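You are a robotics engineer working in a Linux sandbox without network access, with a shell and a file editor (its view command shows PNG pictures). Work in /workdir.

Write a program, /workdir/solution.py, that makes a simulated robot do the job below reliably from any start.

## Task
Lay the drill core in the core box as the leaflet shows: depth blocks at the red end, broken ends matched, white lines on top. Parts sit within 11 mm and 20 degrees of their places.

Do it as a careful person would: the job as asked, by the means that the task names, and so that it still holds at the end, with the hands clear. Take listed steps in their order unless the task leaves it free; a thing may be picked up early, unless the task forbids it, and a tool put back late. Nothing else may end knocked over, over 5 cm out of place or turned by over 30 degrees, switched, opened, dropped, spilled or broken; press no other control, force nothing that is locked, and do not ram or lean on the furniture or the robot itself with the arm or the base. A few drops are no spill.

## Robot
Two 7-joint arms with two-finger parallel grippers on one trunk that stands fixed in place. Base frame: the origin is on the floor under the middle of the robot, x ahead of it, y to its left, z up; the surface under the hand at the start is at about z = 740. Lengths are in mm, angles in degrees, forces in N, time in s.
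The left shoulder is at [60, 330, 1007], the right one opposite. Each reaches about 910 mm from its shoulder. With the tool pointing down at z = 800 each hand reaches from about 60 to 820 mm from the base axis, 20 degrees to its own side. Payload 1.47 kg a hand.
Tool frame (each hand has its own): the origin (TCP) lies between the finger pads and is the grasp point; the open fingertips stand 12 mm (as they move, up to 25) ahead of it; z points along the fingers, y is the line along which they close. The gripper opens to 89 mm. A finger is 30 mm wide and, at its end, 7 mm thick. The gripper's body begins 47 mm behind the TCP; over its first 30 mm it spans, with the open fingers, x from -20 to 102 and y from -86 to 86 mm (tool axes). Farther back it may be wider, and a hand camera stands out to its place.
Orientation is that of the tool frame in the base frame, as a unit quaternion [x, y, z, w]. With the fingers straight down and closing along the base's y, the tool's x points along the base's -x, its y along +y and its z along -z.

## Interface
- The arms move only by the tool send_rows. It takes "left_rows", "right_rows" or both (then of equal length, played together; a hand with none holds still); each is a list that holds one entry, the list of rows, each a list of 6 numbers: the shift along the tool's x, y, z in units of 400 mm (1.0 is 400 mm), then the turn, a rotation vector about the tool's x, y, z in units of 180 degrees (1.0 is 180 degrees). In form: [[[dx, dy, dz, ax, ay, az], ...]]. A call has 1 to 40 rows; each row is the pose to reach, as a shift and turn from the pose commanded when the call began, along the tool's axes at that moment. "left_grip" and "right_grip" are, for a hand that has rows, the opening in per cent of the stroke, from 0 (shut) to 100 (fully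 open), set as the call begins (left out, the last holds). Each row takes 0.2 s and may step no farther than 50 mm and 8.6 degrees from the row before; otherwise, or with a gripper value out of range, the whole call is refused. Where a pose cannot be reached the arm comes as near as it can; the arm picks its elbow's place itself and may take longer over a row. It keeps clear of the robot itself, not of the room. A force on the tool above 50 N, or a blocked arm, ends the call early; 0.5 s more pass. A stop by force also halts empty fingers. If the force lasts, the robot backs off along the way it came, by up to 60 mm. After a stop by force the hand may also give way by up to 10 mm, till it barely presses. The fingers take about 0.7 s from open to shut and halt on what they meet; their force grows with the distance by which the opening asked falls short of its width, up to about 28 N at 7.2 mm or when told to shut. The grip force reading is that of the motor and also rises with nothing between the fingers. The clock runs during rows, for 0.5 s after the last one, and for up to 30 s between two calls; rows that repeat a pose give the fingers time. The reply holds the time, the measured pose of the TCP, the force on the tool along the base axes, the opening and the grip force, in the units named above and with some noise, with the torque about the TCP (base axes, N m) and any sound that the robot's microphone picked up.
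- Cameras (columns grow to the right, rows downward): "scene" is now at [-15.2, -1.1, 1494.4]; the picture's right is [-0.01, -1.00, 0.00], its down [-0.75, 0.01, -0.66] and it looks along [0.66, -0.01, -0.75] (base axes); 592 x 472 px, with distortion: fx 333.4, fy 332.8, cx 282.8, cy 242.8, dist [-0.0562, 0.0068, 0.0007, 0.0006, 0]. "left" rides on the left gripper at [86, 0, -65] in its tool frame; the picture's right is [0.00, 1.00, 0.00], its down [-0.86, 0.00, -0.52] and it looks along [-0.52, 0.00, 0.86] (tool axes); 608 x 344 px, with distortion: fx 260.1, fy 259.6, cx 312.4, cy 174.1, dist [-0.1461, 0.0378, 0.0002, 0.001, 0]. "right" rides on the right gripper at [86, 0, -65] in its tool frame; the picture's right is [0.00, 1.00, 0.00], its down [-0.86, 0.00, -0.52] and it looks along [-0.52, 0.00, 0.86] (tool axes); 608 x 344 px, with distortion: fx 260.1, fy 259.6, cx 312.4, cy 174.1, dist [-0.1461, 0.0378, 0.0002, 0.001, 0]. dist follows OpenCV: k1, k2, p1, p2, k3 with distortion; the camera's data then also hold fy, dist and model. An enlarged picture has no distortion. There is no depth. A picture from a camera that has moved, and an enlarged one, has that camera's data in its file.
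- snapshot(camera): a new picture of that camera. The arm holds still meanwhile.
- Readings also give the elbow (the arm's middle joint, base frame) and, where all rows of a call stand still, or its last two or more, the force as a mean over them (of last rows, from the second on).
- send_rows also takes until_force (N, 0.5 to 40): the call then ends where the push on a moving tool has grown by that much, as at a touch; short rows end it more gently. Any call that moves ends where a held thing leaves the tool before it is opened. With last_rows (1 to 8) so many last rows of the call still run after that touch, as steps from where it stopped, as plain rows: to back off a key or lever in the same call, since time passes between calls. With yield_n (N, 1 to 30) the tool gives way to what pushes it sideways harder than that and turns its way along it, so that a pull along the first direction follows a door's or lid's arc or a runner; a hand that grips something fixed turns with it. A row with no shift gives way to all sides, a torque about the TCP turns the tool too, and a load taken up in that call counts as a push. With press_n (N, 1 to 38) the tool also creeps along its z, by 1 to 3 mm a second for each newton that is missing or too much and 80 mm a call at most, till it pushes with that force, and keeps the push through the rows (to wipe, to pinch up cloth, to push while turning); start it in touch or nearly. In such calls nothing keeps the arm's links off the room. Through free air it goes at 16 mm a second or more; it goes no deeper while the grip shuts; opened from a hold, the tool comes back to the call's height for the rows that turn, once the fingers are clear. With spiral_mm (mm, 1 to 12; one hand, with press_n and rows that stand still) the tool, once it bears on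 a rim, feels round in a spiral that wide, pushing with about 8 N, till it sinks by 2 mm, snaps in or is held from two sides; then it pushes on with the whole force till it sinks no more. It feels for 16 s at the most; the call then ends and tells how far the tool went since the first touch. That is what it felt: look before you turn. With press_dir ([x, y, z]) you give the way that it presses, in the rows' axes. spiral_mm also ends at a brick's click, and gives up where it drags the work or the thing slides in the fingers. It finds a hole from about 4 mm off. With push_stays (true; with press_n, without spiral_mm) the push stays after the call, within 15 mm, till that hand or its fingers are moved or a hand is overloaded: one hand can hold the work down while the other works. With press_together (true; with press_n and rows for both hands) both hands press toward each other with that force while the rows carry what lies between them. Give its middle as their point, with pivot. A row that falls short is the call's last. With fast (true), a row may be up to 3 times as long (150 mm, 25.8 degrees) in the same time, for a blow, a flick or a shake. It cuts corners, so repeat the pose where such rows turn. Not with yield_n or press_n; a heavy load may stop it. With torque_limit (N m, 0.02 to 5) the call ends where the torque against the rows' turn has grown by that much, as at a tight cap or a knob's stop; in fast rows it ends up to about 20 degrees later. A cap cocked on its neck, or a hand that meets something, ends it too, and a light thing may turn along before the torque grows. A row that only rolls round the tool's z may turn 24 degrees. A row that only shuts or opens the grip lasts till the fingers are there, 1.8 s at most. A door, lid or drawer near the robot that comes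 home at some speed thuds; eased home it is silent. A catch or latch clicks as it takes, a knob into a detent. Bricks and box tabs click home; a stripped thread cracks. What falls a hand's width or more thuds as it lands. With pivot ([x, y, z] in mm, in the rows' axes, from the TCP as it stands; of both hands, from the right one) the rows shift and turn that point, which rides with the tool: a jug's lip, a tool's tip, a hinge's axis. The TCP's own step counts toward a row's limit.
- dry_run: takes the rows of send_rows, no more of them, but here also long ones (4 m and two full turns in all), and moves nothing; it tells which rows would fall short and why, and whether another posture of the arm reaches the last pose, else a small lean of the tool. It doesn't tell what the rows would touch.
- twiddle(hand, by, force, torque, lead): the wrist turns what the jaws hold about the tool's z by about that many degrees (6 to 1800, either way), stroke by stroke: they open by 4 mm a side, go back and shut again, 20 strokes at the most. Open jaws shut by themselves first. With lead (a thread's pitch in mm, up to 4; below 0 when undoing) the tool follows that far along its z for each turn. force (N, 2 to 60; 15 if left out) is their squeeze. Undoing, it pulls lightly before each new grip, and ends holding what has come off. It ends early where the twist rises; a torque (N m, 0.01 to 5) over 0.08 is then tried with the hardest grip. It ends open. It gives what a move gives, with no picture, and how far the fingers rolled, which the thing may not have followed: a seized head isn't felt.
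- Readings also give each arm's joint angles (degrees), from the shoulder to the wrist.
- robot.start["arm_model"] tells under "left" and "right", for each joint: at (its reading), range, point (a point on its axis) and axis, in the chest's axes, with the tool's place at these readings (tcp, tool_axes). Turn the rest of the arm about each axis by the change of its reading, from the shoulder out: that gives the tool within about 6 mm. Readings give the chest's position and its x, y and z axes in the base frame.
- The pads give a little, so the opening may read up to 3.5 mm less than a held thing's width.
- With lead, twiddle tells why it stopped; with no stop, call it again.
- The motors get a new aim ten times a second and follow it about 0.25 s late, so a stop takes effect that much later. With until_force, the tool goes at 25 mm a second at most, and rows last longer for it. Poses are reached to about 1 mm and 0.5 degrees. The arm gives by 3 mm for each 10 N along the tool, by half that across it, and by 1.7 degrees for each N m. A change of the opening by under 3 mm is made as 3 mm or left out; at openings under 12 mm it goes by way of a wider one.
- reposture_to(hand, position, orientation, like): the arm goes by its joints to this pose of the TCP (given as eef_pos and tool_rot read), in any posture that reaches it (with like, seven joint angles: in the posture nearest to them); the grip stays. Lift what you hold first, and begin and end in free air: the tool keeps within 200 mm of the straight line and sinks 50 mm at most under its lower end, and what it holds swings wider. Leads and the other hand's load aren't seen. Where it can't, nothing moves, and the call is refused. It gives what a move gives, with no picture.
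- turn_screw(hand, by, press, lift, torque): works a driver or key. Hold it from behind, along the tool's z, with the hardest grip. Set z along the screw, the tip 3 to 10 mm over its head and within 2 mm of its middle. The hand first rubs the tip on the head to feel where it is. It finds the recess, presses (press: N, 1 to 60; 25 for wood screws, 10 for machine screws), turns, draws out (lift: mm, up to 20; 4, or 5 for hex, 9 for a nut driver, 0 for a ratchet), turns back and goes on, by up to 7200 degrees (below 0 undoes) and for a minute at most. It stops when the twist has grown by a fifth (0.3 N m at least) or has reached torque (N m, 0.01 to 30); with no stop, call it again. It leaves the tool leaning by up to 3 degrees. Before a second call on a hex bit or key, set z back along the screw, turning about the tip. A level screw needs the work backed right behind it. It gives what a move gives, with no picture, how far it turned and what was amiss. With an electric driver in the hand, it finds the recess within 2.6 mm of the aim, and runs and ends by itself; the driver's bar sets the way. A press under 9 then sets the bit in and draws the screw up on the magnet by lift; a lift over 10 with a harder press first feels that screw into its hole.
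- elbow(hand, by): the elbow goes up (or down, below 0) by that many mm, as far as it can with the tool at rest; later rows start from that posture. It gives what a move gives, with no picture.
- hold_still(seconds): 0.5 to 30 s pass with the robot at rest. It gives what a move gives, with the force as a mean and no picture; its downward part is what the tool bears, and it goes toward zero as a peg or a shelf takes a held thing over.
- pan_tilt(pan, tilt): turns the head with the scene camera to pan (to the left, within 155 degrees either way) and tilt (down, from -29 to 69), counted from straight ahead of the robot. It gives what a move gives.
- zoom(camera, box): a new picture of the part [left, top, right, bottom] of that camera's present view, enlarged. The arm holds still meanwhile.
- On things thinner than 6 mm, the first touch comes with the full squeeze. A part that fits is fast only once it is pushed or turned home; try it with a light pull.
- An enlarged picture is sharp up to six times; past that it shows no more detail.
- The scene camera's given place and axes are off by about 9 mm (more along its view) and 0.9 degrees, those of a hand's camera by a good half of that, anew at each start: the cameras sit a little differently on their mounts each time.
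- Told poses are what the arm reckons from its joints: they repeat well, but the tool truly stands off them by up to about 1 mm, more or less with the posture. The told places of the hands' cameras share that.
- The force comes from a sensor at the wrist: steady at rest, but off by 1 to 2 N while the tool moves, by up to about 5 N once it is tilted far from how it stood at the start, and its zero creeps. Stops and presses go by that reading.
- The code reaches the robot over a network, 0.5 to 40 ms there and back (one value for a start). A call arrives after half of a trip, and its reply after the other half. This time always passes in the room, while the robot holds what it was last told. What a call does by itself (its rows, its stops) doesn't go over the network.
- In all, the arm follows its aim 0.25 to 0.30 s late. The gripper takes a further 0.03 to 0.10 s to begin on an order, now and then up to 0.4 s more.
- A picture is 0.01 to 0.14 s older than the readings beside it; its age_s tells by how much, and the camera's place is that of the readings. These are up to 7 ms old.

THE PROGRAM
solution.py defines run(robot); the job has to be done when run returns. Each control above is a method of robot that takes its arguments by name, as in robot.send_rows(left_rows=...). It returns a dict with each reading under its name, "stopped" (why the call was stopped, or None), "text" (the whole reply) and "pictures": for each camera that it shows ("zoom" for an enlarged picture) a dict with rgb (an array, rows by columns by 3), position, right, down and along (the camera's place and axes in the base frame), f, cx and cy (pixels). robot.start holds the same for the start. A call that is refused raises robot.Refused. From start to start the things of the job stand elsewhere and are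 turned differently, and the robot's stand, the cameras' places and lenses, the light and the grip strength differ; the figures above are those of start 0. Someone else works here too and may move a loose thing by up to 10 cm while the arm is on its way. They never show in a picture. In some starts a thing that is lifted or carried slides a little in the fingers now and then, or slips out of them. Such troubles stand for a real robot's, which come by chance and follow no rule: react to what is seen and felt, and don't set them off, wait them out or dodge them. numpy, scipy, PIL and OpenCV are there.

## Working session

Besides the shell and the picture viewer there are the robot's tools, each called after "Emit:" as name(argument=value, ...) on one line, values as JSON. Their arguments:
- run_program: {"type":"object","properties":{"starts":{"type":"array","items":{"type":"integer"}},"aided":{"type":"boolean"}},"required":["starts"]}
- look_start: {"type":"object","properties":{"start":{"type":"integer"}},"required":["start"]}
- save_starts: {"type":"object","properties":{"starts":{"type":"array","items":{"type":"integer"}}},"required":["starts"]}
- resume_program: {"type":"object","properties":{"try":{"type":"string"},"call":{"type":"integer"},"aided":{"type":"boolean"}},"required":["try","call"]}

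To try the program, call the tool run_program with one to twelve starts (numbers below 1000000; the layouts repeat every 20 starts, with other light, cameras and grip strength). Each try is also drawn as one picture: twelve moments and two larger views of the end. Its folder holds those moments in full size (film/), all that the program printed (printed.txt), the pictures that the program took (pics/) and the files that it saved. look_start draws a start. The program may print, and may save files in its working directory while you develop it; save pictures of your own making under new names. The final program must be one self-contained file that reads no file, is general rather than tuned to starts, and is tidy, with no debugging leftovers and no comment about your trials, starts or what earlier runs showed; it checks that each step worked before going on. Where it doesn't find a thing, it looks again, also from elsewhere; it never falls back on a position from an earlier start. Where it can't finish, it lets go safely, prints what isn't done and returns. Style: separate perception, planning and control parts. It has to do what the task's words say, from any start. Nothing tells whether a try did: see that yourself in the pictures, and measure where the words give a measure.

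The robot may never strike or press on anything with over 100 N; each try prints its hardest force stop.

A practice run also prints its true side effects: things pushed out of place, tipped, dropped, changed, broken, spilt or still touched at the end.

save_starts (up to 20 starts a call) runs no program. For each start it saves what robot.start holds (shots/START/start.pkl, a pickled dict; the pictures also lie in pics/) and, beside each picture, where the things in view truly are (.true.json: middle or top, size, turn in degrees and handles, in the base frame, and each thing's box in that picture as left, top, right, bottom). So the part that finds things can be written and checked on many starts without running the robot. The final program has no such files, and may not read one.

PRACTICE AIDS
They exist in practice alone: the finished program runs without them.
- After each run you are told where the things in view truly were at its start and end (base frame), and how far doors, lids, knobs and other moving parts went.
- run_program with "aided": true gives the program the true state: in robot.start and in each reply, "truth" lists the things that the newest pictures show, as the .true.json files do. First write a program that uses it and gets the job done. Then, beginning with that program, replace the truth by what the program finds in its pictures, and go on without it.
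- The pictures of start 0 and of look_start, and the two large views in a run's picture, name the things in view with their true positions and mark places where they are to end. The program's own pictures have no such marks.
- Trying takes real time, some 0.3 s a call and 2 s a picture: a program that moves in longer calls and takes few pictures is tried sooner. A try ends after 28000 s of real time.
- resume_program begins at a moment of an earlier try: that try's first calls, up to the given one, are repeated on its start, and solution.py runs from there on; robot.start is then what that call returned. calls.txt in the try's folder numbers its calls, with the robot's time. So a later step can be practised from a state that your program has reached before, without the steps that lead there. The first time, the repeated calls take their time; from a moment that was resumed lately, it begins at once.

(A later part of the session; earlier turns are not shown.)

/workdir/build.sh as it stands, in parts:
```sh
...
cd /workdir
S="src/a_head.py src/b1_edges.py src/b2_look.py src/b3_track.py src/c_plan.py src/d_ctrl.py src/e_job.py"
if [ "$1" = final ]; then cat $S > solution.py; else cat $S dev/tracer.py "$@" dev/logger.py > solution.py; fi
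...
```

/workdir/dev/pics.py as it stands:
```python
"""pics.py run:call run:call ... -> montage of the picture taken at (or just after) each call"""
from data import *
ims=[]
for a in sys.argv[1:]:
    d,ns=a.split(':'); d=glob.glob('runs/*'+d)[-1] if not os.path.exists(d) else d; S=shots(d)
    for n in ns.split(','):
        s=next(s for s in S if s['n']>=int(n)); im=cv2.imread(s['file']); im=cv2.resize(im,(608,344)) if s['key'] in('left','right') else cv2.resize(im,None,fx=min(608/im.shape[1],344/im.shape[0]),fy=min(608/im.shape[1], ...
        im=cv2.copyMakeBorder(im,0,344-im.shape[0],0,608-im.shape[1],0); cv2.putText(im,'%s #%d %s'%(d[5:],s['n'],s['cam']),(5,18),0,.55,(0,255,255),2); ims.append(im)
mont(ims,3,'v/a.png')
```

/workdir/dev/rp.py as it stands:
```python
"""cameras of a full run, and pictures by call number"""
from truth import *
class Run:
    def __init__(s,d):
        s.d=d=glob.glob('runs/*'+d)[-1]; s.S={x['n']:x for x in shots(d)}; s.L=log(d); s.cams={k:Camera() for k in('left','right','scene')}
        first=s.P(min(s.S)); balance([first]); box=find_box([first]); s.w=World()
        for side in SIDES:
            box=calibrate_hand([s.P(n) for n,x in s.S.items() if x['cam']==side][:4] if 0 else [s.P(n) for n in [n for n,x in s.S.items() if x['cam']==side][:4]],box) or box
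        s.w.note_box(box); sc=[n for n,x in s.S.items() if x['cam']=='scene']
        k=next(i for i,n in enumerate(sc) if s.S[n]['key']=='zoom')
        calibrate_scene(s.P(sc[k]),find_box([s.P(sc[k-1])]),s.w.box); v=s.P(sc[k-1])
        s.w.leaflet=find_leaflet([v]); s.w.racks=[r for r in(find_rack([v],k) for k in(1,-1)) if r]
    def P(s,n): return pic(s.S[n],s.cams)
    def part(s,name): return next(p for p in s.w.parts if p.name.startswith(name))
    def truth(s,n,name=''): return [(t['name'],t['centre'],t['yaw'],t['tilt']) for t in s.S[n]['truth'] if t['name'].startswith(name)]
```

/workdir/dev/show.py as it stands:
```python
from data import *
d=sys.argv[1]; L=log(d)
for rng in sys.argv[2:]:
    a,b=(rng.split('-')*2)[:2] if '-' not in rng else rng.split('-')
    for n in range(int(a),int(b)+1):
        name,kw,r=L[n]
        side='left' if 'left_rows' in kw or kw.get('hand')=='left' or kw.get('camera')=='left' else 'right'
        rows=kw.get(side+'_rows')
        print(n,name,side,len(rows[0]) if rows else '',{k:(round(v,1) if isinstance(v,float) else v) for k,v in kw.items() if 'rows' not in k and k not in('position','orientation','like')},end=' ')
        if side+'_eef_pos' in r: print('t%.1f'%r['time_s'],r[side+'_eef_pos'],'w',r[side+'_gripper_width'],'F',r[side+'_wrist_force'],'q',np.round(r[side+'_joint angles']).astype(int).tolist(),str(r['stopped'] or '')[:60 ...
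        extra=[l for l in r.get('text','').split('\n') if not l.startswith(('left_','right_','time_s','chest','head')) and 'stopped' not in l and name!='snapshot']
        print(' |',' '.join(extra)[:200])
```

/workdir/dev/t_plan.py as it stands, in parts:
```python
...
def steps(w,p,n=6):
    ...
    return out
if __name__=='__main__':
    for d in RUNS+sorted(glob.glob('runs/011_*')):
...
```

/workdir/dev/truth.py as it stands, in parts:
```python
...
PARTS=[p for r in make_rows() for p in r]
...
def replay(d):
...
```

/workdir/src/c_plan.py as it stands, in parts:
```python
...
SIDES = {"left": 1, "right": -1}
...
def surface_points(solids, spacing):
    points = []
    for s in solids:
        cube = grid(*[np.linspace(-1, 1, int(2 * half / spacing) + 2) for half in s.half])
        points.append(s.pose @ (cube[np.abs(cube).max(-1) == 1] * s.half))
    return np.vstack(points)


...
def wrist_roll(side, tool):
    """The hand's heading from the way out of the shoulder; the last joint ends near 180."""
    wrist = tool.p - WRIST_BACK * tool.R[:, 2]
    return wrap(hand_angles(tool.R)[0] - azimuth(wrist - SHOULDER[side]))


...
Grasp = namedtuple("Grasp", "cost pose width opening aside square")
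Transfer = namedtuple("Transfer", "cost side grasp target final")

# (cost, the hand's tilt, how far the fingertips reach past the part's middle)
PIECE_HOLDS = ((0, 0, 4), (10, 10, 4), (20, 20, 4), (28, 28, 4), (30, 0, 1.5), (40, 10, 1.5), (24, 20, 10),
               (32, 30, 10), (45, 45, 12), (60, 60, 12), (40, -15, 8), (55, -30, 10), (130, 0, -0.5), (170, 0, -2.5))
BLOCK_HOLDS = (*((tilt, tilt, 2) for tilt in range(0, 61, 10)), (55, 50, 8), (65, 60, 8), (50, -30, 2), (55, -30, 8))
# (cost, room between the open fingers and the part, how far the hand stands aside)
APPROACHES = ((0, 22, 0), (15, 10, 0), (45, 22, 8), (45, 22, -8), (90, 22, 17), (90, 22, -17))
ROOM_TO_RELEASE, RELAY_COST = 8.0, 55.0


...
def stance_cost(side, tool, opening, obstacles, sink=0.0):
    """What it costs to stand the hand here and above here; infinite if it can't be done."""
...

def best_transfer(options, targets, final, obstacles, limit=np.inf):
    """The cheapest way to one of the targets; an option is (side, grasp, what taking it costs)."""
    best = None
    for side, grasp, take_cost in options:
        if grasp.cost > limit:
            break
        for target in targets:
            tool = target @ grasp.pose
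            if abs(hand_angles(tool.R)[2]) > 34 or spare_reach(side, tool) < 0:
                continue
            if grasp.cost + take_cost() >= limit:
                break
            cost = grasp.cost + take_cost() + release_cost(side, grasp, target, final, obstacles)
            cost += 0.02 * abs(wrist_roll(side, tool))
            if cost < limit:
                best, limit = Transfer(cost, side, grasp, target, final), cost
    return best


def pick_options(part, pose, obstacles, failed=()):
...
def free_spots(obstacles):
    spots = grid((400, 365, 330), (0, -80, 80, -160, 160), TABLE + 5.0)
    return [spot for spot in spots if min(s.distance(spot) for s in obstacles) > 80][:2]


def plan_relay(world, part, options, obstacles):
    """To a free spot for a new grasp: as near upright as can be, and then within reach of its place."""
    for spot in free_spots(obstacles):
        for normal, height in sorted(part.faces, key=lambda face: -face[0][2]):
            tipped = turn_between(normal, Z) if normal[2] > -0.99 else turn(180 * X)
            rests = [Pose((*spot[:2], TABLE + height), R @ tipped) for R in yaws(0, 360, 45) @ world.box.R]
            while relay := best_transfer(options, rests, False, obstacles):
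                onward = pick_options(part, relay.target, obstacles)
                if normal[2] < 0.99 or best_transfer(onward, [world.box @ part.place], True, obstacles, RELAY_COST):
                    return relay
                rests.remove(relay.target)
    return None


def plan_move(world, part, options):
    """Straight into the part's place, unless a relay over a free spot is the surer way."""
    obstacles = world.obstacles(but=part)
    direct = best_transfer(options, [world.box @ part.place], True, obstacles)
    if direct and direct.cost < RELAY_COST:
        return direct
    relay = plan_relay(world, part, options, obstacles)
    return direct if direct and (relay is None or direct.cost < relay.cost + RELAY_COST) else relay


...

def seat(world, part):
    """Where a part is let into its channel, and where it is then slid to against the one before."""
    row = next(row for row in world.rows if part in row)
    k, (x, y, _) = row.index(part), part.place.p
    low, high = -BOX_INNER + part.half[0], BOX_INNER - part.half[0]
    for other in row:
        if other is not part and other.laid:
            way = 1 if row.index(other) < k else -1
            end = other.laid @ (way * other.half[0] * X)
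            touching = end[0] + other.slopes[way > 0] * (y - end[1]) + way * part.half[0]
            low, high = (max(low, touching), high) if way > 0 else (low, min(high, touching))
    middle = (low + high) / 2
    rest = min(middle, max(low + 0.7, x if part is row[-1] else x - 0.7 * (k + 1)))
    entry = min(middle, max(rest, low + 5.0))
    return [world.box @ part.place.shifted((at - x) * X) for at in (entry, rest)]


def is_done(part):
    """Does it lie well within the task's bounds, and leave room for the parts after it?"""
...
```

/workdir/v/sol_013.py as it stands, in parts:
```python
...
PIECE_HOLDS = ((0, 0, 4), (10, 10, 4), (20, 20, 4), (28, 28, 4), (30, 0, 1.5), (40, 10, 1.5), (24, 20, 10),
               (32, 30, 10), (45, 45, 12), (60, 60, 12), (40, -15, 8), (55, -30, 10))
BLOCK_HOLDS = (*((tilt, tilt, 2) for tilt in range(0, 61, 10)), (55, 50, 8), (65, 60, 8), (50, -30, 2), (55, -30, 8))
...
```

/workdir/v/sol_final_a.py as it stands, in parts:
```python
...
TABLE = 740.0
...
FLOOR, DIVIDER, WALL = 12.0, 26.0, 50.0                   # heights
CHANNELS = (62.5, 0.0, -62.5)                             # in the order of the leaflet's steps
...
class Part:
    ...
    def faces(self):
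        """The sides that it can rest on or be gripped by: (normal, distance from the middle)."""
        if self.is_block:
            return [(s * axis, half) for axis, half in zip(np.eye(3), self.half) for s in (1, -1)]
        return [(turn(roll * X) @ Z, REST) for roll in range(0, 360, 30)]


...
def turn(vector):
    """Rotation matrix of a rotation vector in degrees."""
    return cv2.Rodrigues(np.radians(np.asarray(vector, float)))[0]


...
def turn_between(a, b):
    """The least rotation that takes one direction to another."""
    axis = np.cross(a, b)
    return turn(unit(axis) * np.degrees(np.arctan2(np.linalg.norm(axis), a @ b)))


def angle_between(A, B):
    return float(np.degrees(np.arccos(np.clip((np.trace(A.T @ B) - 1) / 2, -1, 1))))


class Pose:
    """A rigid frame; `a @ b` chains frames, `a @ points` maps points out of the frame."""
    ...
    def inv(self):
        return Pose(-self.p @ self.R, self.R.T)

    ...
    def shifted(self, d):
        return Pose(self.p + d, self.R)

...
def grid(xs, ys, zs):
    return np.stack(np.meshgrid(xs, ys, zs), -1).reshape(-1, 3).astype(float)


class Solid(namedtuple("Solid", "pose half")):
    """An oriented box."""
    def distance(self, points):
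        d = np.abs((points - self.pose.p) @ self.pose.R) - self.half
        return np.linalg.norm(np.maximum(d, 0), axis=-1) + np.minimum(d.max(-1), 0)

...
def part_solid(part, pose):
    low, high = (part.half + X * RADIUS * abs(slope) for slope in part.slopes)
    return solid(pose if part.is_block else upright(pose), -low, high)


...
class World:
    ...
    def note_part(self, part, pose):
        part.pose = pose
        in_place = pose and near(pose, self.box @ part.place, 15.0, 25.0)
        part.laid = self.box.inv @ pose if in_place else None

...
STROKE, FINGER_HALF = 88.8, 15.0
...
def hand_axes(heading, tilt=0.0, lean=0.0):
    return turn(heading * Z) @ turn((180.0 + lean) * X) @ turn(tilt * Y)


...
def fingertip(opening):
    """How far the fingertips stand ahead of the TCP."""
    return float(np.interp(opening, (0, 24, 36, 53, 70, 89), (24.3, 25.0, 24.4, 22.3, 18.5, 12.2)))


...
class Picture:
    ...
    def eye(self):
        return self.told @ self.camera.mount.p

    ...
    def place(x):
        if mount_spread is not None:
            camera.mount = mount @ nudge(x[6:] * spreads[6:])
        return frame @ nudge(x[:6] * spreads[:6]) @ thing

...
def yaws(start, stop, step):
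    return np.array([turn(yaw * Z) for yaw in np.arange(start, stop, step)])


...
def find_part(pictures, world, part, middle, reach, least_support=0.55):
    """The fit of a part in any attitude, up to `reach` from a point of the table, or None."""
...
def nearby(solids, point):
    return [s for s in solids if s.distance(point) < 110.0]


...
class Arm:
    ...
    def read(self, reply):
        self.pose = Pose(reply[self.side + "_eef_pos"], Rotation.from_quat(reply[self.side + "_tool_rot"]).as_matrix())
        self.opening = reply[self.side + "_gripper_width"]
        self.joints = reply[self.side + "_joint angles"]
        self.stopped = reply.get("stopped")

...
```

View /workdir/v/a.png

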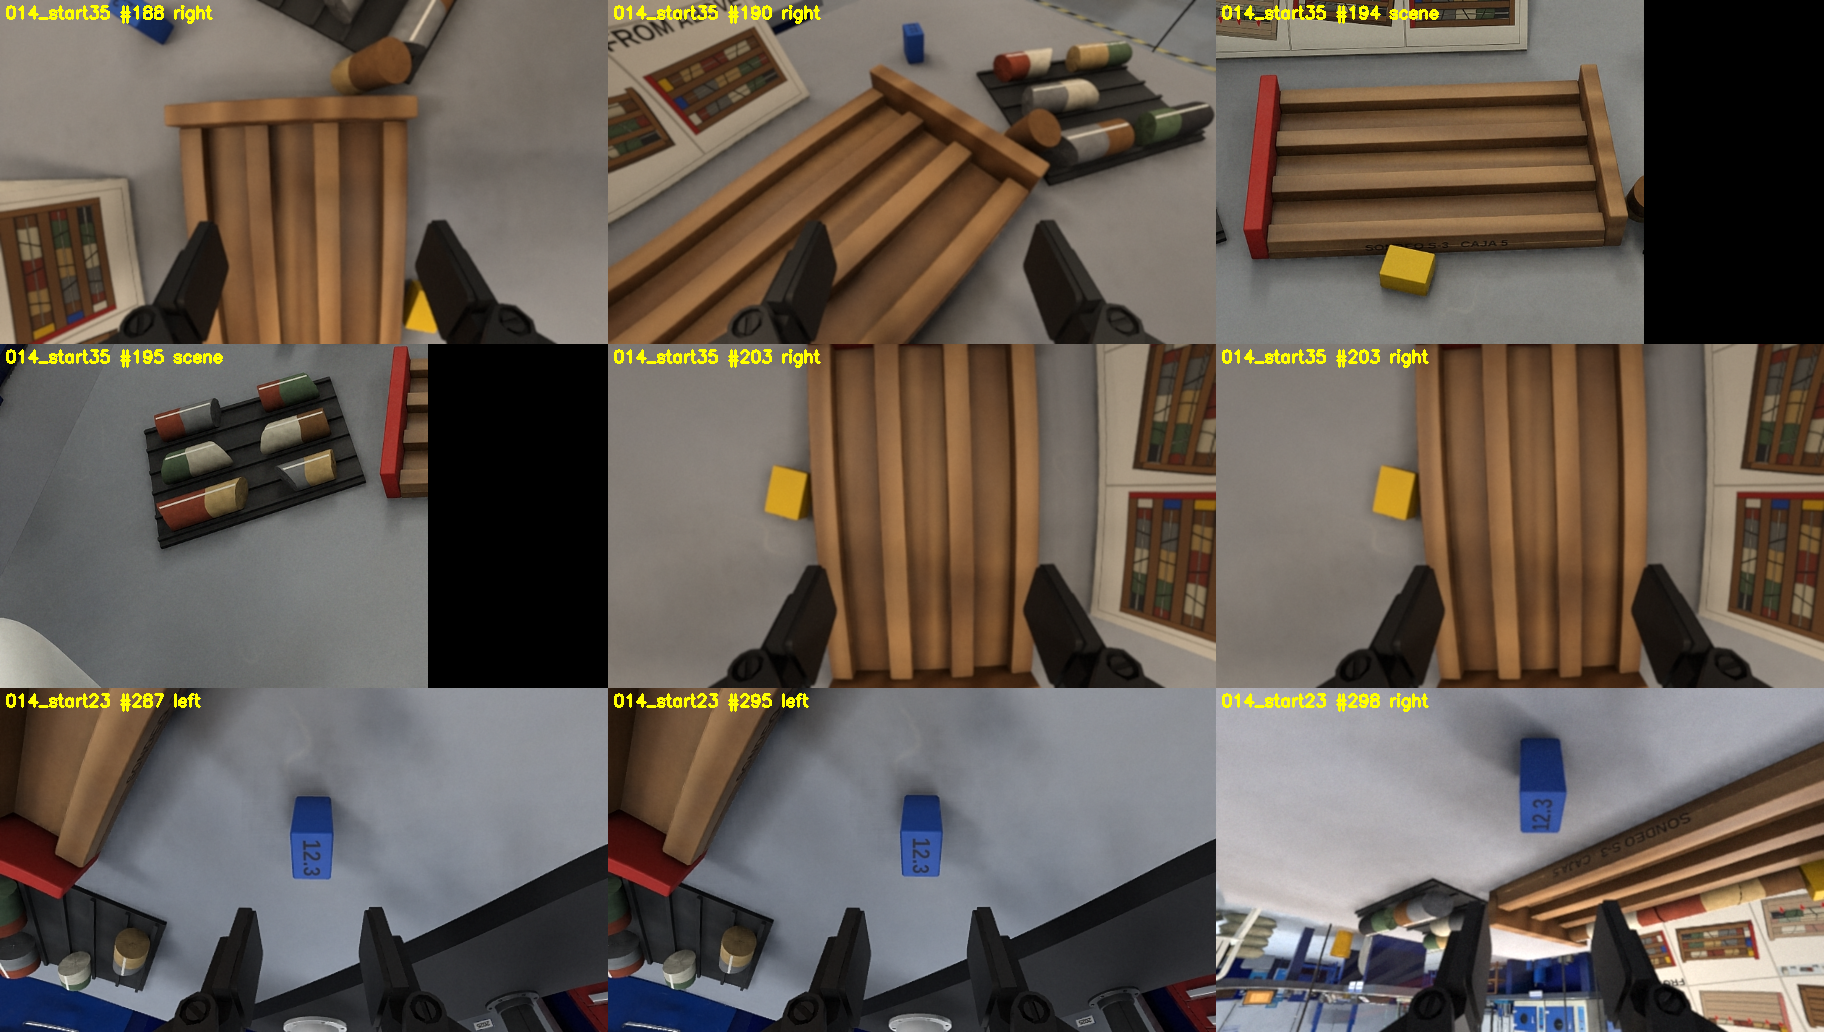

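```bash
cd /workdir && cp -r src v/src_014 && python - <<'E'
import re
p='src/c_plan.py'; s=open(p).read()
def rep(a,b):
    global s
    assert s.count(a)==1,(s.count(a),a); s=s.replace(a,b)
rep('''(32, 30, 10), (45, 45, 12), (60, 60, 12), (40, -15, 8), (55, -30, 10), (130, 0, -0.5), (170, 0, -2.5))''',
    '''(32, 30, 10), (45, 45, 12), (60, 60, 12), (40, -15, 8), (55, -30, 10))''')
rep('''APPROACHES = ((0, 22, 0), (15, 10, 0), (45, 22, 8), (45, 22, -8), (90, 22, 17), (90, 22, -17))
ROOM_TO_RELEASE, RELAY_COST = 8.0, 55.0
''','''APPROACHES = ((0, 22, 0), (15, 10, 0), (45, 22, 8), (45, 22, -8))
ROOM_TO_RELEASE, DRAG_LENGTH = 8.0, 36.0
RELAY_COST, TILT_COST, MOST_COST = 55.0, 1.2, 170.0      # of a new grasp, of a degree left to turn, of any move
''')
rep('''Transfer = namedtuple("Transfer", "cost side grasp target final")
''','''Transfer = namedtuple("Transfer", "cost side grasp target final")
Drag = namedtuple("Drag", "cost side tool way")
''')
rep("def best_transfer(options, targets, final, obstacles, limit=np.inf):","def best_transfer(options, targets, final, obstacles, limit=MOST_COST):")
a=s.index("def plan_relay"); b=s.index("def plan_move")
s=s[:a]+'''def plan_relay(world, part, options, obstacles):
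    """To a free spot for a new grasp: nearly upright if that costs little, and then in reach of its place."""
    def leads_on(rest):
        return best_transfer(pick_options(part, rest, obstacles), [world.box @ part.place], True, obstacles, RELAY_COST)

    best, least = None, np.inf
    for spot in free_spots(obstacles):
        for normal, height in sorted(part.faces, key=lambda face: -face[0][2]):
            tipped = turn_between(normal, Z) if normal[2] > -0.99 else turn(180 * X)
            rests = [Pose((*spot[:2], TABLE + height), R @ tipped) for R in yaws(0, 360, 45) @ world.box.R]
            left = TILT_COST * angle_between(tipped, np.eye(3))
            while relay := best_transfer(options, rests, False, obstacles, min(least - left, MOST_COST)):
                if normal[2] < 0.99 or leads_on(relay.target):
                    best, least = relay, relay.cost + left
                    break
                rests.remove(relay.target)
        if best:
            break
    return best


'''+s[b:]
rep('''def seat(world, part):''','''def plan_drag(world, part, earlier):
    """Where shut fingers bear on a part that can't be grasped, and the way that draws it into the open."""
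    def crowding(way):
        points = np.vstack([body + share * way for share in (0.25, 0.5, 1.0)])
        closeness = sum(np.maximum(14.0 - s.distance(points), 0).mean() for s in nearby(obstacles, part.pose.p))
        repeats = sum(drag.way @ way > 0.9 * DRAG_LENGTH ** 2 for drag in earlier)
        return closeness + 0.3 * repeats + 0.003 * np.linalg.norm(part.pose.p + way - (FREE_SPOTS[0]))

    obstacles, body = world.obstacles(but=part), surface_points([part_solid(part, part.pose)], 6.0)
    top = body[body[:, 2] > body[:, 2].max() - 8.0].mean(0)
    top[2] = body[:, 2].max()
    for way in sorted(yaws(0, 360, 15) @ (DRAG_LENGTH * X), key=crowding):
        drags = []
        for side, heading, tilt in itertools.product(SIDES, range(-135, 136, 45), (0, 25, 50)):
            R = hand_axes(heading, tilt)
            tool = Pose(top - 0.15 * way - R @ (-FINGER_HALF * np.sign(tilt), 0, fingertip(0)), R)
            cost = sum(stance_cost(side, pose, 0, obstacles) for pose in (tool, tool.shifted(way)))
            drags.append(Drag(cost + tilt + 0.02 * abs(wrist_roll(side, tool)), side, tool, way))
        if min(drags)[0] < np.inf:
            return min(drags)
    return None


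def seat(world, part):''')
s=s.replace('''        if min(drags)[0] < np.inf:
            return min(drags)
''','''        best = min(drags, key=lambda drag: drag.cost)
        if best.cost < MOST_COST:
            return best
''').replace("(FREE_SPOTS[0]))","FREE_SPOTS[0])")
rep('''    spots = grid((400, 365, 330), (0, -80, 80, -160, 160), TABLE + 5.0)
    return [spot for spot in spots if''','''    return [spot for spot in FREE_SPOTS if''')
rep('''ROOM_TO_RELEASE, DRAG_LENGTH''','''FREE_SPOTS = grid((400, 365, 330), (0, -80, 80, -160, 160), TABLE + 5.0)
ROOM_TO_RELEASE, DRAG_LENGTH''')
s=s.rstrip('\n')+'''


def next_part(world, given_up):
    """The first part that is not yet in its place, or another such part that lies in its way."""
    undone = [part for part in world.parts if not is_done(part)]
    for part in undone:
        body = surface_points([Solid(world.box @ part.place, part.half + (-3, 12, 0))], 8.0)
        strays = [other for other in undone
                  if other is not part and other.pose and part_solid(other, other.pose).distance(body).min() < 0]
        free = [candidate for candidate in strays or [part] if candidate not in given_up]
        if free and part not in given_up:
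            return free[0]
    return None


'''
open(p,'w').write(s)
E
cat > dev/t_relay.py <<'E'
"""plan chains for the awkward poses of run 014, and for random poses on the free table"""
from rp import *
from t_plan import steps
import re
def world_at(R,n):
    w=R.w
    S=[s for s in replay(R.d) if s['n']>=n][0]
    for p,q in zip(w.parts,PARTS): w.note_part(p,S['poses'].get(q))
    return w
if __name__=='__main__':
    R=Run('014_start25'); w=world_at(R,36); rng=np.random.default_rng(1)
    for name in ('yellow','white','brown-tan','green-black'):
        p=R.part(name); keep=p.pose
        for k in range(10):
            normal,h=p.faces[rng.integers(len(p.faces))]
            tipped=turn_between(normal,Z) if normal[2]>-.99 else turn(180*X)
            where=k%2
            if where: pose=Pose((rng.uniform(350,420),rng.uniform(-200,200),TABLE+h),turn(rng.uniform(0,360)*Z)@tipped)
            else:
                yaw=180*rng.integers(2)+(90*rng.integers(2) if p.is_block else 0)
                pose=w.box@Pose((rng.uniform(-110,110),CHANNELS[rng.integers(3)],FLOOR+h),turn(yaw*Z)@tipped)
                if np.abs((w.box.inv@pose).R[1])@p.half>20 and p.is_block: continue
            w.note_part(p,pose); print(name,'table' if where else 'box','t%.0f'%np.degrees(np.arccos(pose.R[2,2])),*steps(w,p),flush=True)
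        w.note_part(p,keep)
E
python dev/t_relay.py
```

```text
yellow box t90 rR[108, -30, 0]>[108, 60, 0] c66 1s lF[-162, 0, 0]>[-72, 0, 0] c13 0s
yellow table t0 lF[-62, 0, 0]>[-72, 0, 0] c13 0s
yellow box t180 lR[-162, -30, 0]>[18, 60, 0] c63 6s lR[-162, 60, 0]>[-72, -30, 0] c63 1s lF[-162, 0, 0]>[-72, 0, 0] c13 0s
yellow table t90 rR[-61, -30, 0]>[108, 60, 0] c51 1s lF[-72, 0, 0]>[-72, 0, 0] c13 0s
yellow table t180 rR[4, -30, 0]>[108, 60, 0] c63 7s rR[108, -30, 0]>[108, 60, 0] c51 0s lF[-162, 0, 0]>[-72, 0, 0] c13 0s
yellow table t90 rR[171, -30, 0]>[108, 60, 0] c51 0s lF[-162, 0, 0]>[-72, 0, 0] c13 0s
yellow table t90 lR[-136, -30, 0]>[18, 60, 0] c51 2s lF[18, 0, 0]>[-72, 0, 0] c13 0s
white box t180 rR[108, -30, 0]>[108, 60, 0] c63 8s rR[108, -30, 0]>[108, 60, 0] c51 3s lF[18, 0, 0]>[-72, 0, 0] c12 0s
white table t180 rR[-105, -30, 0]>[108, 60, 0] c63 7s rR[108, -30, 0]>[108, 60, 0] c51 3s lF[18, 0, 0]>[-72, 0, 0] c12 0s
white table t90 rR[-177, -30, 0]>[108, 60, 0] c51 2s rF[-72, 0, 0]>[108, 0, 0] c13 0s
white box t90 rR[108, 60, 0]>[108, -30, 0] c64 2s lF[-162, 0, 0]>[-72, 0, 0] c12 0s
white table t90 rR[103, -30, 0]>[108, 60, 0] c55 1s lF[-72, 0, 0]>[-72, 0, 0] c12 0s
white box t180 rR[-72, -30, 0]>[108, 60, 0] c63 8s rR[108, -30, 0]>[108, 60, 0] c51 1s lF[-162, 0, 0]>[-72, 0, 0] c12 0s
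white table t90 rR[-44, 0, 0]>[63, 0, 0] c0 3s rR[153, 60, 0]>[108, -30, 0] c64 1s lF[18, 0, 0]>[-72, 0, 0] c12 0s
white box t90 rR[18, 0, 0]>[63, 0, 0] c0 1s rR[153, -30, 0]>[108, 60, 0] c51 2s lF[-72, 0, 0]>[-72, 0, 0] c12 0s
white table t90 rR[121, -30, 0]>[108, 60, 0] c68 1s lF[-72, 0, 0]>[-72, 0, 0] c12 0s
brown-tan box t30 rR[-72, 0, 0]>[63, 0, -30] c30 0s lF[63, 0, 0]>[-72, 0, 0] c1 0s
brown-tan table t150 rR[54, 0, 0]>[63, 0, -30] c30 2s rR[63, 0, 30]>[63, 0, -30] c64 2s rR[63, 0, 30]>[63, 0, -30] c64 0s lF[63, 0, 0]>[-72, 0, 0] c1 0s
brown-tan box t0 lF[-72, 0, 0]>[-72, 0, 0] c2 0s
brown-tan table t150 rR[62, 0, 30]>[63, 0, -30] c64 2s rR[63, 0, 30]>[63, 0, -30] c64 1s lF[-117, 0, -30]>[-72, 0, 0] c65 0s
brown-tan box t150 rR[-72, 0, 0]>[63, 0, -30] c30 2s rR[63, 0, 30]>[63, 0, -30] c64 1s rR[63, 0, 30]>[63, 0, -30] c64 1s lF[-117, 0, 0]>[-72, 0, 0] c1 0s
brown-tan table t60 lR[-83, 0, 30]>[-27, 0, -30] c64 0s lF[-27, 0, 0]>[-72, 0, 0] c1 0s
brown-tan box t60 rR[-72, 0, 0]>[63, 0, -30] c30 1s lF[63, 0, 30]>[-72, 0, 0] c65 0s
brown-tan table t0 lF[-45, 0, 0]>[108, 0, 0] c2 0s
brown-tan box t90 rR[-72, 0, 0]>[63, 0, -30] c30 1s rR[63, 0, 30]>[63, 0, -30] c64 0s lF[63, 0, 0]>[-72, 0, 0] c1 0s
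brown-tan table t60 lR[-86, 0, 30]>[-27, 0, -30] c64 0s lF[-27, 0, 0]>[108, 0, 0] c2 0s
green-black box t180 rR[108, 0, 0]>[63, 0, -30] c30 2s rR[63, 0, 30]>[63, 0, -30] c64 2s rR[63, 0, 30]>[63, 0, -30] c64 0s lF[-117, 0, -30]>[-72, 0, 0] c64 0s
green-black table t150 rR[55, 0, -30]>[18, 0, 30] c64 2s rR[-162, 0, 30]>[63, 0, -30] c64 1s lF[63, 0, 30]>[-72, 0, 0] c64 0s
green-black box t30 rR[108, 0, 0]>[63, 0, -30] c30 1s lF[-117, 0, 0]>[-72, 0, 0] c0 0s
green-black table t150 rR[-164, 0, 30]>[63, 0, -30] c64 2s rR[63, 0, 30]>[63, 0, -30] c64 1s lF[63, 0, 30]>[-72, 0, 0] c64 0s
green-black box t60 rR[-72, 0, 0]>[63, 0, -30] c30 1s lF[63, 0, 30]>[-72, 0, 0] c64 0s
green-black table t60 lR[-87, 0, 30]>[-27, 0, -30] c64 1s rF[-27, 0, 0]>[108, 0, 0] c2 0s
green-black box t30 rR[108, 0, 0]>[63, 0, -30] c30 1s lF[63, 0, 0]>[-72, 0, 0] c0 0s
green-black table t30 lF[-121, 0, -30]>[-72, 0, 0] c64 0s
green-black box t180 rR[108, 0, 0]>[63, 0, -30] c30 2s rR[63, 0, 30]>[63, 0, -30] c64 2s rR[63, 0, 30]>[63, 0, -30] c64 0s lF[-117, 0, -30]>[-72, 0, 0] c64 0s
green-black table t60 rR[161, 0, 30]>[63, 0, -30] c64 0s lF[63, 0, 0]>[-72, 0, 0] c0 0s
```

```bash
cd /workdir && grep -hE "plan_pick.*T\((1[0-9][0-9]|2[0-9][0-9]) " runs/01[23]*/out.txt runs/014_start{27,33,21,38}/out.txt | cut -c1-150; grep -c "track_held None" runs/01[234]*/out.txt | grep -v ":0"; cat > dev/t_lean.py <<'E'
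from rp import *
R=Run('014_start35'); w=R.w
S=[s for s in replay(R.d) if s['n']>=188][0]
for p,q in zip(w.parts,PARTS): w.note_part(p,S['poses'].get(q))
p=R.part('brown-tan'); print(p.pose.p,[t for t in R.truth(188) if abs(t[1][1]+213)<30]); w.note_part(p,None)
print([ (n,x['cam']) for n,x in R.S.items() if 186<n<240])
for ns,pt in (((188,190),(593,-122)),((196,),(480,-330)),((211,213),(480,-330))):
    ns=[min(n for n in R.S if n>=k) for k in ns]
    t0=time.time(); f=find_part([R.P(n) for n in ns],w,p,pt,160 if len(ns)>1 else 200,0.1); print(ns,f and (f.pose.p,f.pose.R[:,0],f.support,f.count),time.time()-t0)
E
python dev/t_lean.py
```

```text
[37] plan_pick yellow block -> T(110 left [-89.6  40.   -0. ] w36/58 a8 final) (0.4s)
[141] plan_pick blue block -> T(229 right [60. 60. -0.] w43/65 a-8 <[400.   0. 763.] y-90 t0>) (1.4s)
[37] plan_pick yellow block -> T(135 left [-27.9 -30.   -0. ] w41/63 a0 <[400.   0. 763.] y137 t0>) (1.1s)
[249] plan_pick blue block -> T(121 right [32.1 50.  -0. ] w41/63 a0 <[400.   0. 763.] y-133 t0>) (1.2s)
[35] plan_pick yellow block -> T(112 left [-44.2  50.   -0. ] w24/46 a-8 <[400.   0. 763.] y-134 t0>) (1.2s)
[216] plan_pick white block -> T(120 left [-30.9  40.   -0. ] w41/63 a0 <[400.   0. 763.] y-46 t0>) (1.3s)
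[304] plan_pick white block -> T(179 right [34.9 60.  15. ] w47/69 a8 <[400.   0. 763.] y35 t0>) (4.1s)
[201] plan_pick green-red piece -> T(148 left [-48.3  10.   30. ] w35/57 a8 <[400.    0.  757.4] y-48 t90>) (4.5s)
[276] plan_pick grey-cream piece -> T(157 right [ 46.   0. -30.] w35/57 a-17 <[400.    0.  757.4] y-134 t30>) (0.6s)
runs/013_start14/out.txt:1
runs/013_start2/out.txt:4
runs/013_start8/out.txt:1
runs/014_start23/out.txt:1
runs/014_start32/out.txt:1
runs/014_start36/out.txt:2
runs/014_start39/out.txt:2
[ 547.04 -212.93  766.  ] [('core piece', [551.0, -213.0, 766.0], -1.0, 90)]
[(188, 'right'), (190, 'right'), (194, 'scene'), (195, 'scene'), (196, 'scene'), (197, 'scene'), (198, 'scene'), (199, 'scene'), (203, 'right'), (205, 'right'), (210, 'left'), (212, 'left'), (217, 'right'), (219, 'right'), (222, 'left'), (224, 'left'), (231, 'right'), (233, 'right'), (235, 'right'), (237, 'right')]
[188, 190] (array([701.8 ,  46.25, 776.16]), array([-0.36, -0.09,  0.93]), np.float64(0.2918658721100473), 92) 1.7448971271514893
[196] (array([ 611.68, -158.38,  767.33]), array([ 0.85, -0.37, -0.38]), np.float64(0.45140867615385316), 67) 2.3091671466827393
[212, 217] (array([ 546.98, -229.25,  787.93]), array([ 0.32, -0.95, -0.01]), np.float64(0.4585248243023145), 93) 2.201118230819702
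```

```bash
cd /workdir && grep -B12 "track_held None" runs/013_start{2,8,14}/out.txt | grep -E "plan_pick|track_held" | cut -c6-150; python dev/pics.py 013_start11:141,146 013_start2:$(grep "track_held None" runs/013_start2/out.txt | grep -oE "[0-9]+" | tr '\n' ',' | sed 's/,$//')  013_start8:$(grep "track_held None" runs/013_start8/out.txt | grep -oE "[0-9]+") 013_start14:$(grep "track_held None" runs/013_start14/out.txt | grep -oE "[0-9]+")
```

```text
013_start2/out.txt-[255] track_held [-0.6  0.8  0.7] [0. 0. 0.]
013_start2/out.txt-[261] plan_pick cream-green piece -> T(1 left [-88.3   0.   -0. ] w35/57 a0 final) (0.1s)
013_start2/out.txt:[271] track_held None
013_start2/out.txt:[276] track_held None
013_start2/out.txt:[281] track_held None
013_start2/out.txt:[286] track_held None
013_start8/out.txt-[210] track_held [0.2 0.8 0.9] [ 0.  0. -0.]
013_start8/out.txt-[216] plan_pick white block -> T(120 left [-30.9  40.   -0. ] w41/63 a0 <[400.   0. 763.] y-46 t0>) (1.3s)
013_start8/out.txt:[224] track_held None
013_start14/out.txt-[37] plan_pick yellow block -> T(135 left [-27.9 -30.   -0. ] w41/63 a0 <[400.   0. 763.] y137 t0>) (1.1s)
013_start14/out.txt:[45] track_held None
```

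View /workdir/v/a.png

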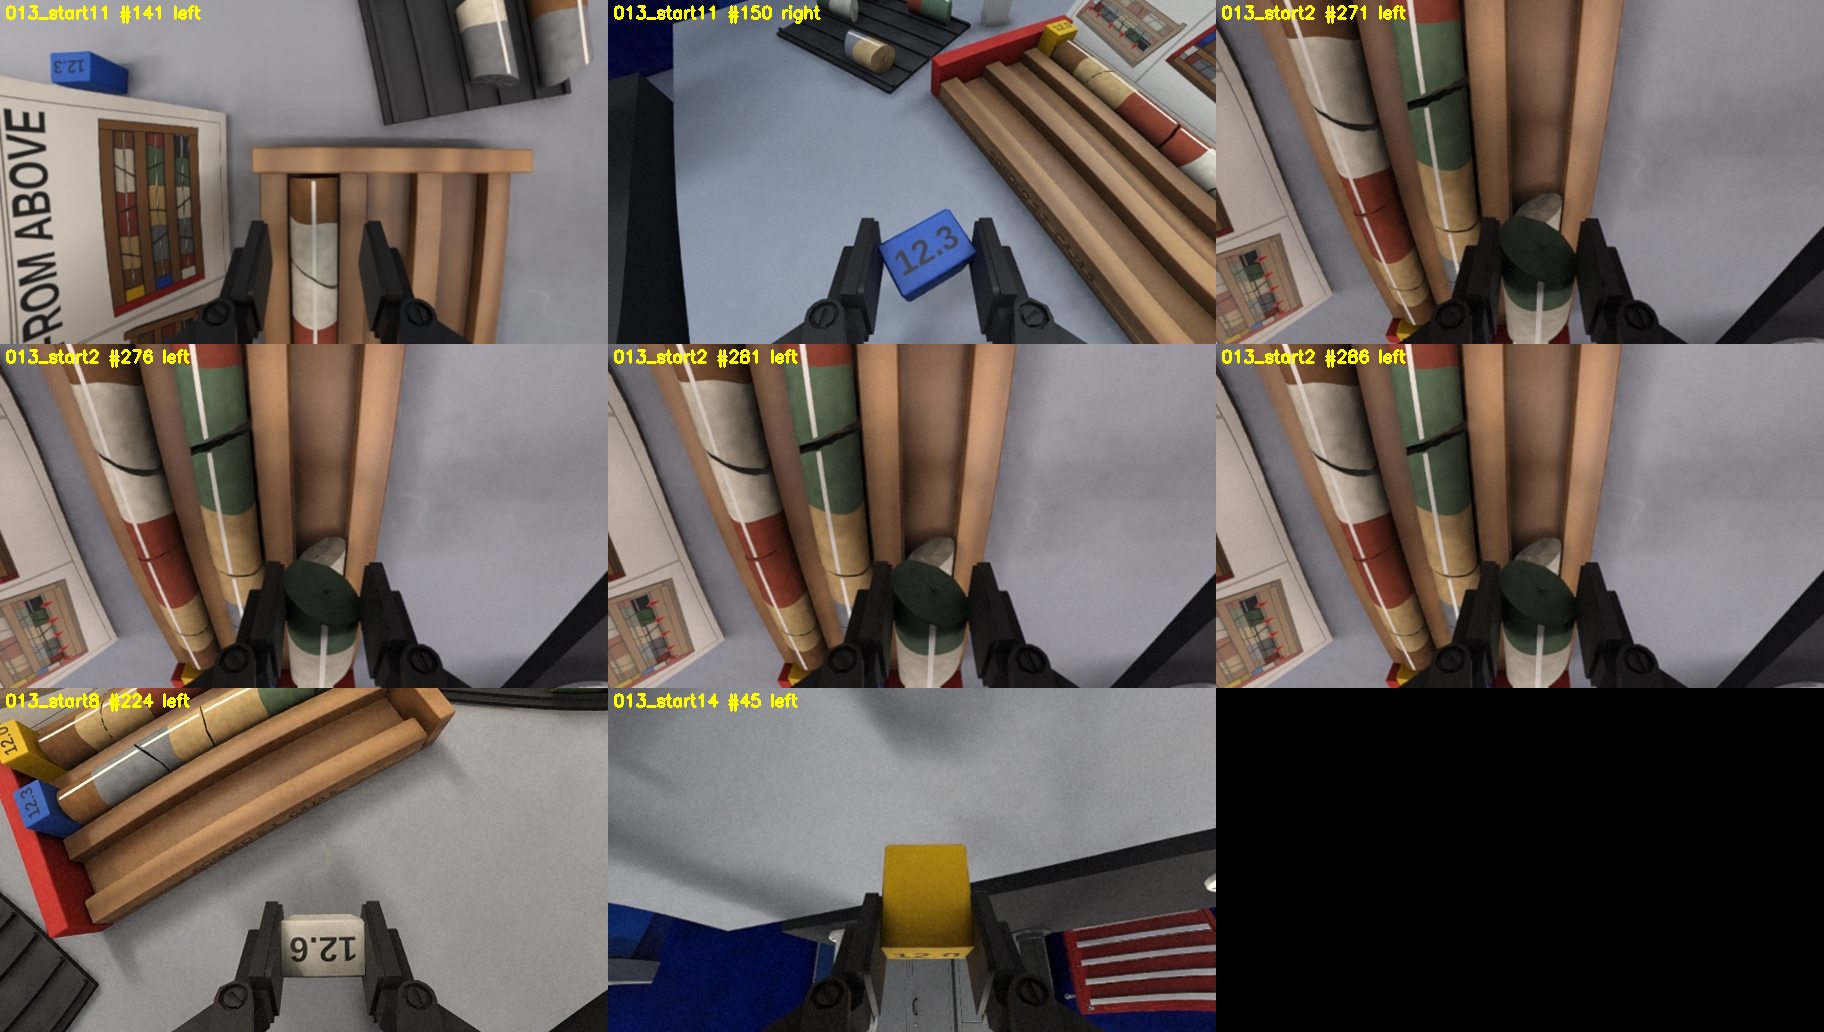

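```bash
cd /workdir && python dev/show.py runs/014_start35 200-240 | cut -c1-130 | head -45;  python dev/pics.py 014_start35:196,197,217,219,222,224,231,233,235
```

```text
200 send_rows right 9 {} t465.3 [519.8, -418.9, 980.0] w 88.9 F [0.1, -0.4, 0.0] q [120, 1, -131, 116, 1, 65, -12]  | right joints
201 reposture_to right  {'hand': 'right'} t468.6 [520.0, -420.3, 979.4] w 88.9 F [0.2, -0.3, 0.0] q [119, 0, -130, 115, 0, 66, -11
202 send_rows right 18 {'right_grip': 100.0} t472.8 [610.8, -25.1, 899.1] w 88.9 F [1.6, -0.5, 0.3] q [156, -44, -121, 96, -18, 48
203 snapshot right  {'camera': 'right'}  | 
204 send_rows right 8 {'right_grip': 100.0} t475.0 [609.9, -104.9, 850.9] w 88.9 F [3.0, -0.2, 1.3] q [126, -76, -107, 109, -8, 36
205 snapshot right  {'camera': 'right'}  | 
206 send_rows right 23 {} t482.3 [521.8, -421.0, 979.2] w 88.9 F [0.0, -0.4, 0.0] q [54, 0, -65, 115, 0, 65, -11]  | right joints 
207 reposture_to right  {'hand': 'right'} t484.4 [519.6, -420.2, 980.1] w 88.9 F [0.2, -0.5, 0.2] q [37, -1, -48, 116, -1, 65, -11
208 send_rows right 9 {} t486.8 [440.9, -610.2, 899.8] w 88.9 F [-0.1, -0.1, -0.2] q [19, 9, -57, 122, 10, 53, -44]  | right joint
209 send_rows left 18 {'left_grip': 100.0} t490.9 [480.3, 354.4, 899.2] w 88.9 F [-0.3, 0.3, 0.9] q [-19, 0, 4, 130, 28, 60, -121]
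210 snapshot left  {'camera': 'left'}  | 
211 send_rows left 8 {'left_grip': 100.0} t493.1 [480.2, 435.6, 850.8] w 88.9 F [-0.4, 0.2, 1.2] q [-37, 33, -2, 106, 46, 93, -150
212 snapshot left  {'camera': 'left'}  | 
213 send_rows left 23 {} t498.6 [439.5, 609.7, 900.1] w 88.9 F [0.0, 0.3, 0.1] q [-29, 5, -8, 123, 1, 52, -37]  | left joints allo
214 send_rows right 9 {} t501.0 [518.8, -418.3, 979.5] w 88.9 F [0.3, -0.1, -0.2] q [33, -1, -44, 116, -1, 65, -10]  | right joint
215 reposture_to right  {'hand': 'right'} t502.7 [520.0, -420.0, 979.4] w 88.9 F [-0.1, -0.1, 0.0] q [33, -1, -44, 116, -1, 65, -1
216 send_rows right 18 {'right_grip': 100.0} t506.9 [479.8, -304.8, 899.2] w 88.9 F [-0.7, -0.3, -0.5] q [30, 0, -16, 129, -28, 60
217 snapshot right  {'camera': 'right'}  | 
218 send_rows right 8 {'right_grip': 100.0} t509.1 [480.2, -224.8, 850.4] w 88.9 F [-0.9, -0.4, -0.6] q [48, 34, -11, 107, -41, 89
219 snapshot right  {'camera': 'right'}  | 
220 send_rows right 23 {} t516.3 [438.4, -610.4, 899.8] w 88.9 F [0.0, 0.1, -0.2] q [67, -29, -96, 121, -33, 60, -12]  | right joi
221 send_rows left 15 {'left_grip': 100.0} t519.9 [764.4, 349.3, 897.5] w 88.9 F [0.0, 0.5, 0.7] q [-16, 40, 14, 79, 14, 47, -60] 
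222 snapshot left  {'camera': 'left'}  | 
223 send_rows left 8 {'left_grip': 100.0} t522.0 [705.5, 404.8, 850.8] w 88.9 F [-0.4, -0.1, 1.5] q [-61, 50, 52, 105, 60, 29, -12
224 snapshot left  {'camera': 'left'}  | 
225 send_rows left 17 {} t526.2 [520.3, 419.0, 981.6] w 88.9 F [0.0, 0.4, 0.1] q [-40, -1, 30, 115, 0, 65, -11]  | left joints all
226 reposture_to left  {'hand': 'left'} t527.4 [519.5, 420.0, 980.2] w 88.9 F [-0.1, 0.2, 0.2] q [-41, -1, 30, 116, 0, 65, -11]  |
227 send_rows left 9 {} t529.8 [440.4, 609.9, 899.5] w 88.9 F [0.1, 0.2, 0.5] q [-51, 5, 15, 123, -2, 52, -35]  | left joints allo
228 send_rows right 9 {} t532.1 [520.5, -419.0, 979.6] w 88.9 F [0.0, -0.4, 0.0] q [81, -18, -85, 115, -19, 68, 4]  | right joints
229 reposture_to right  {'hand': 'right'} t534.9 [519.8, -419.9, 979.5] w 88.9 F [-0.1, -0.3, 0.2] q [-6, -1, -5, 116, 0, 65, -11]
230 send_rows right 12 {'right_grip': 100.0} t537.9 [762.6, -312.5, 899.2] w 88.9 F [-0.6, -0.6, -0.3] q [15, 39, -12, 80, -16, 47
231 snapshot right  {'camera': 'right'}  | 
232 send_rows right 8 {'right_grip': 100.0} t540.0 [705.3, -255.7, 850.5] w 88.9 F [-0.4, -1.0, -0.5] q [59, 48, -48, 105, -64, 31
233 snapshot right  {'camera': 'right'}  | 
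234 send_rows right 15 {'right_grip': 100.0} t543.9 [380.5, 26.0, 900.9] w 88.9 F [-1.0, -0.3, -0.2] q [76, 23, -24, 99, -6, 79, 1
235 snapshot right  {'camera': 'right'}  | 
236 send_rows right 14 {'right_grip': 100.0} t546.4 [325.2, 61.5, 863.7] w 88.9 F [-0.6, -0.4, -0.3] q [90, 36, -19, 96, -30, 87, 
237 snapshot right  {'camera': 'right'}  | 
238 send_rows right 39 {} t556.1 [438.8, -610.4, 901.2] w 88.9 F [0.1, -0.3, 0.1] q [73, -16, -106, 122, -18, 55, -23]  | right jo
239 send_rows left 18 {'left_grip': 64.0} t560.2 [478.4, 380.9, 854.2] w 56.7 F [-0.2, 0.3, 0.4] q [-33, 1, 26, 137, 1, 43, 105]  
240 snapshot left  {'camera': 'left'}  | 
```

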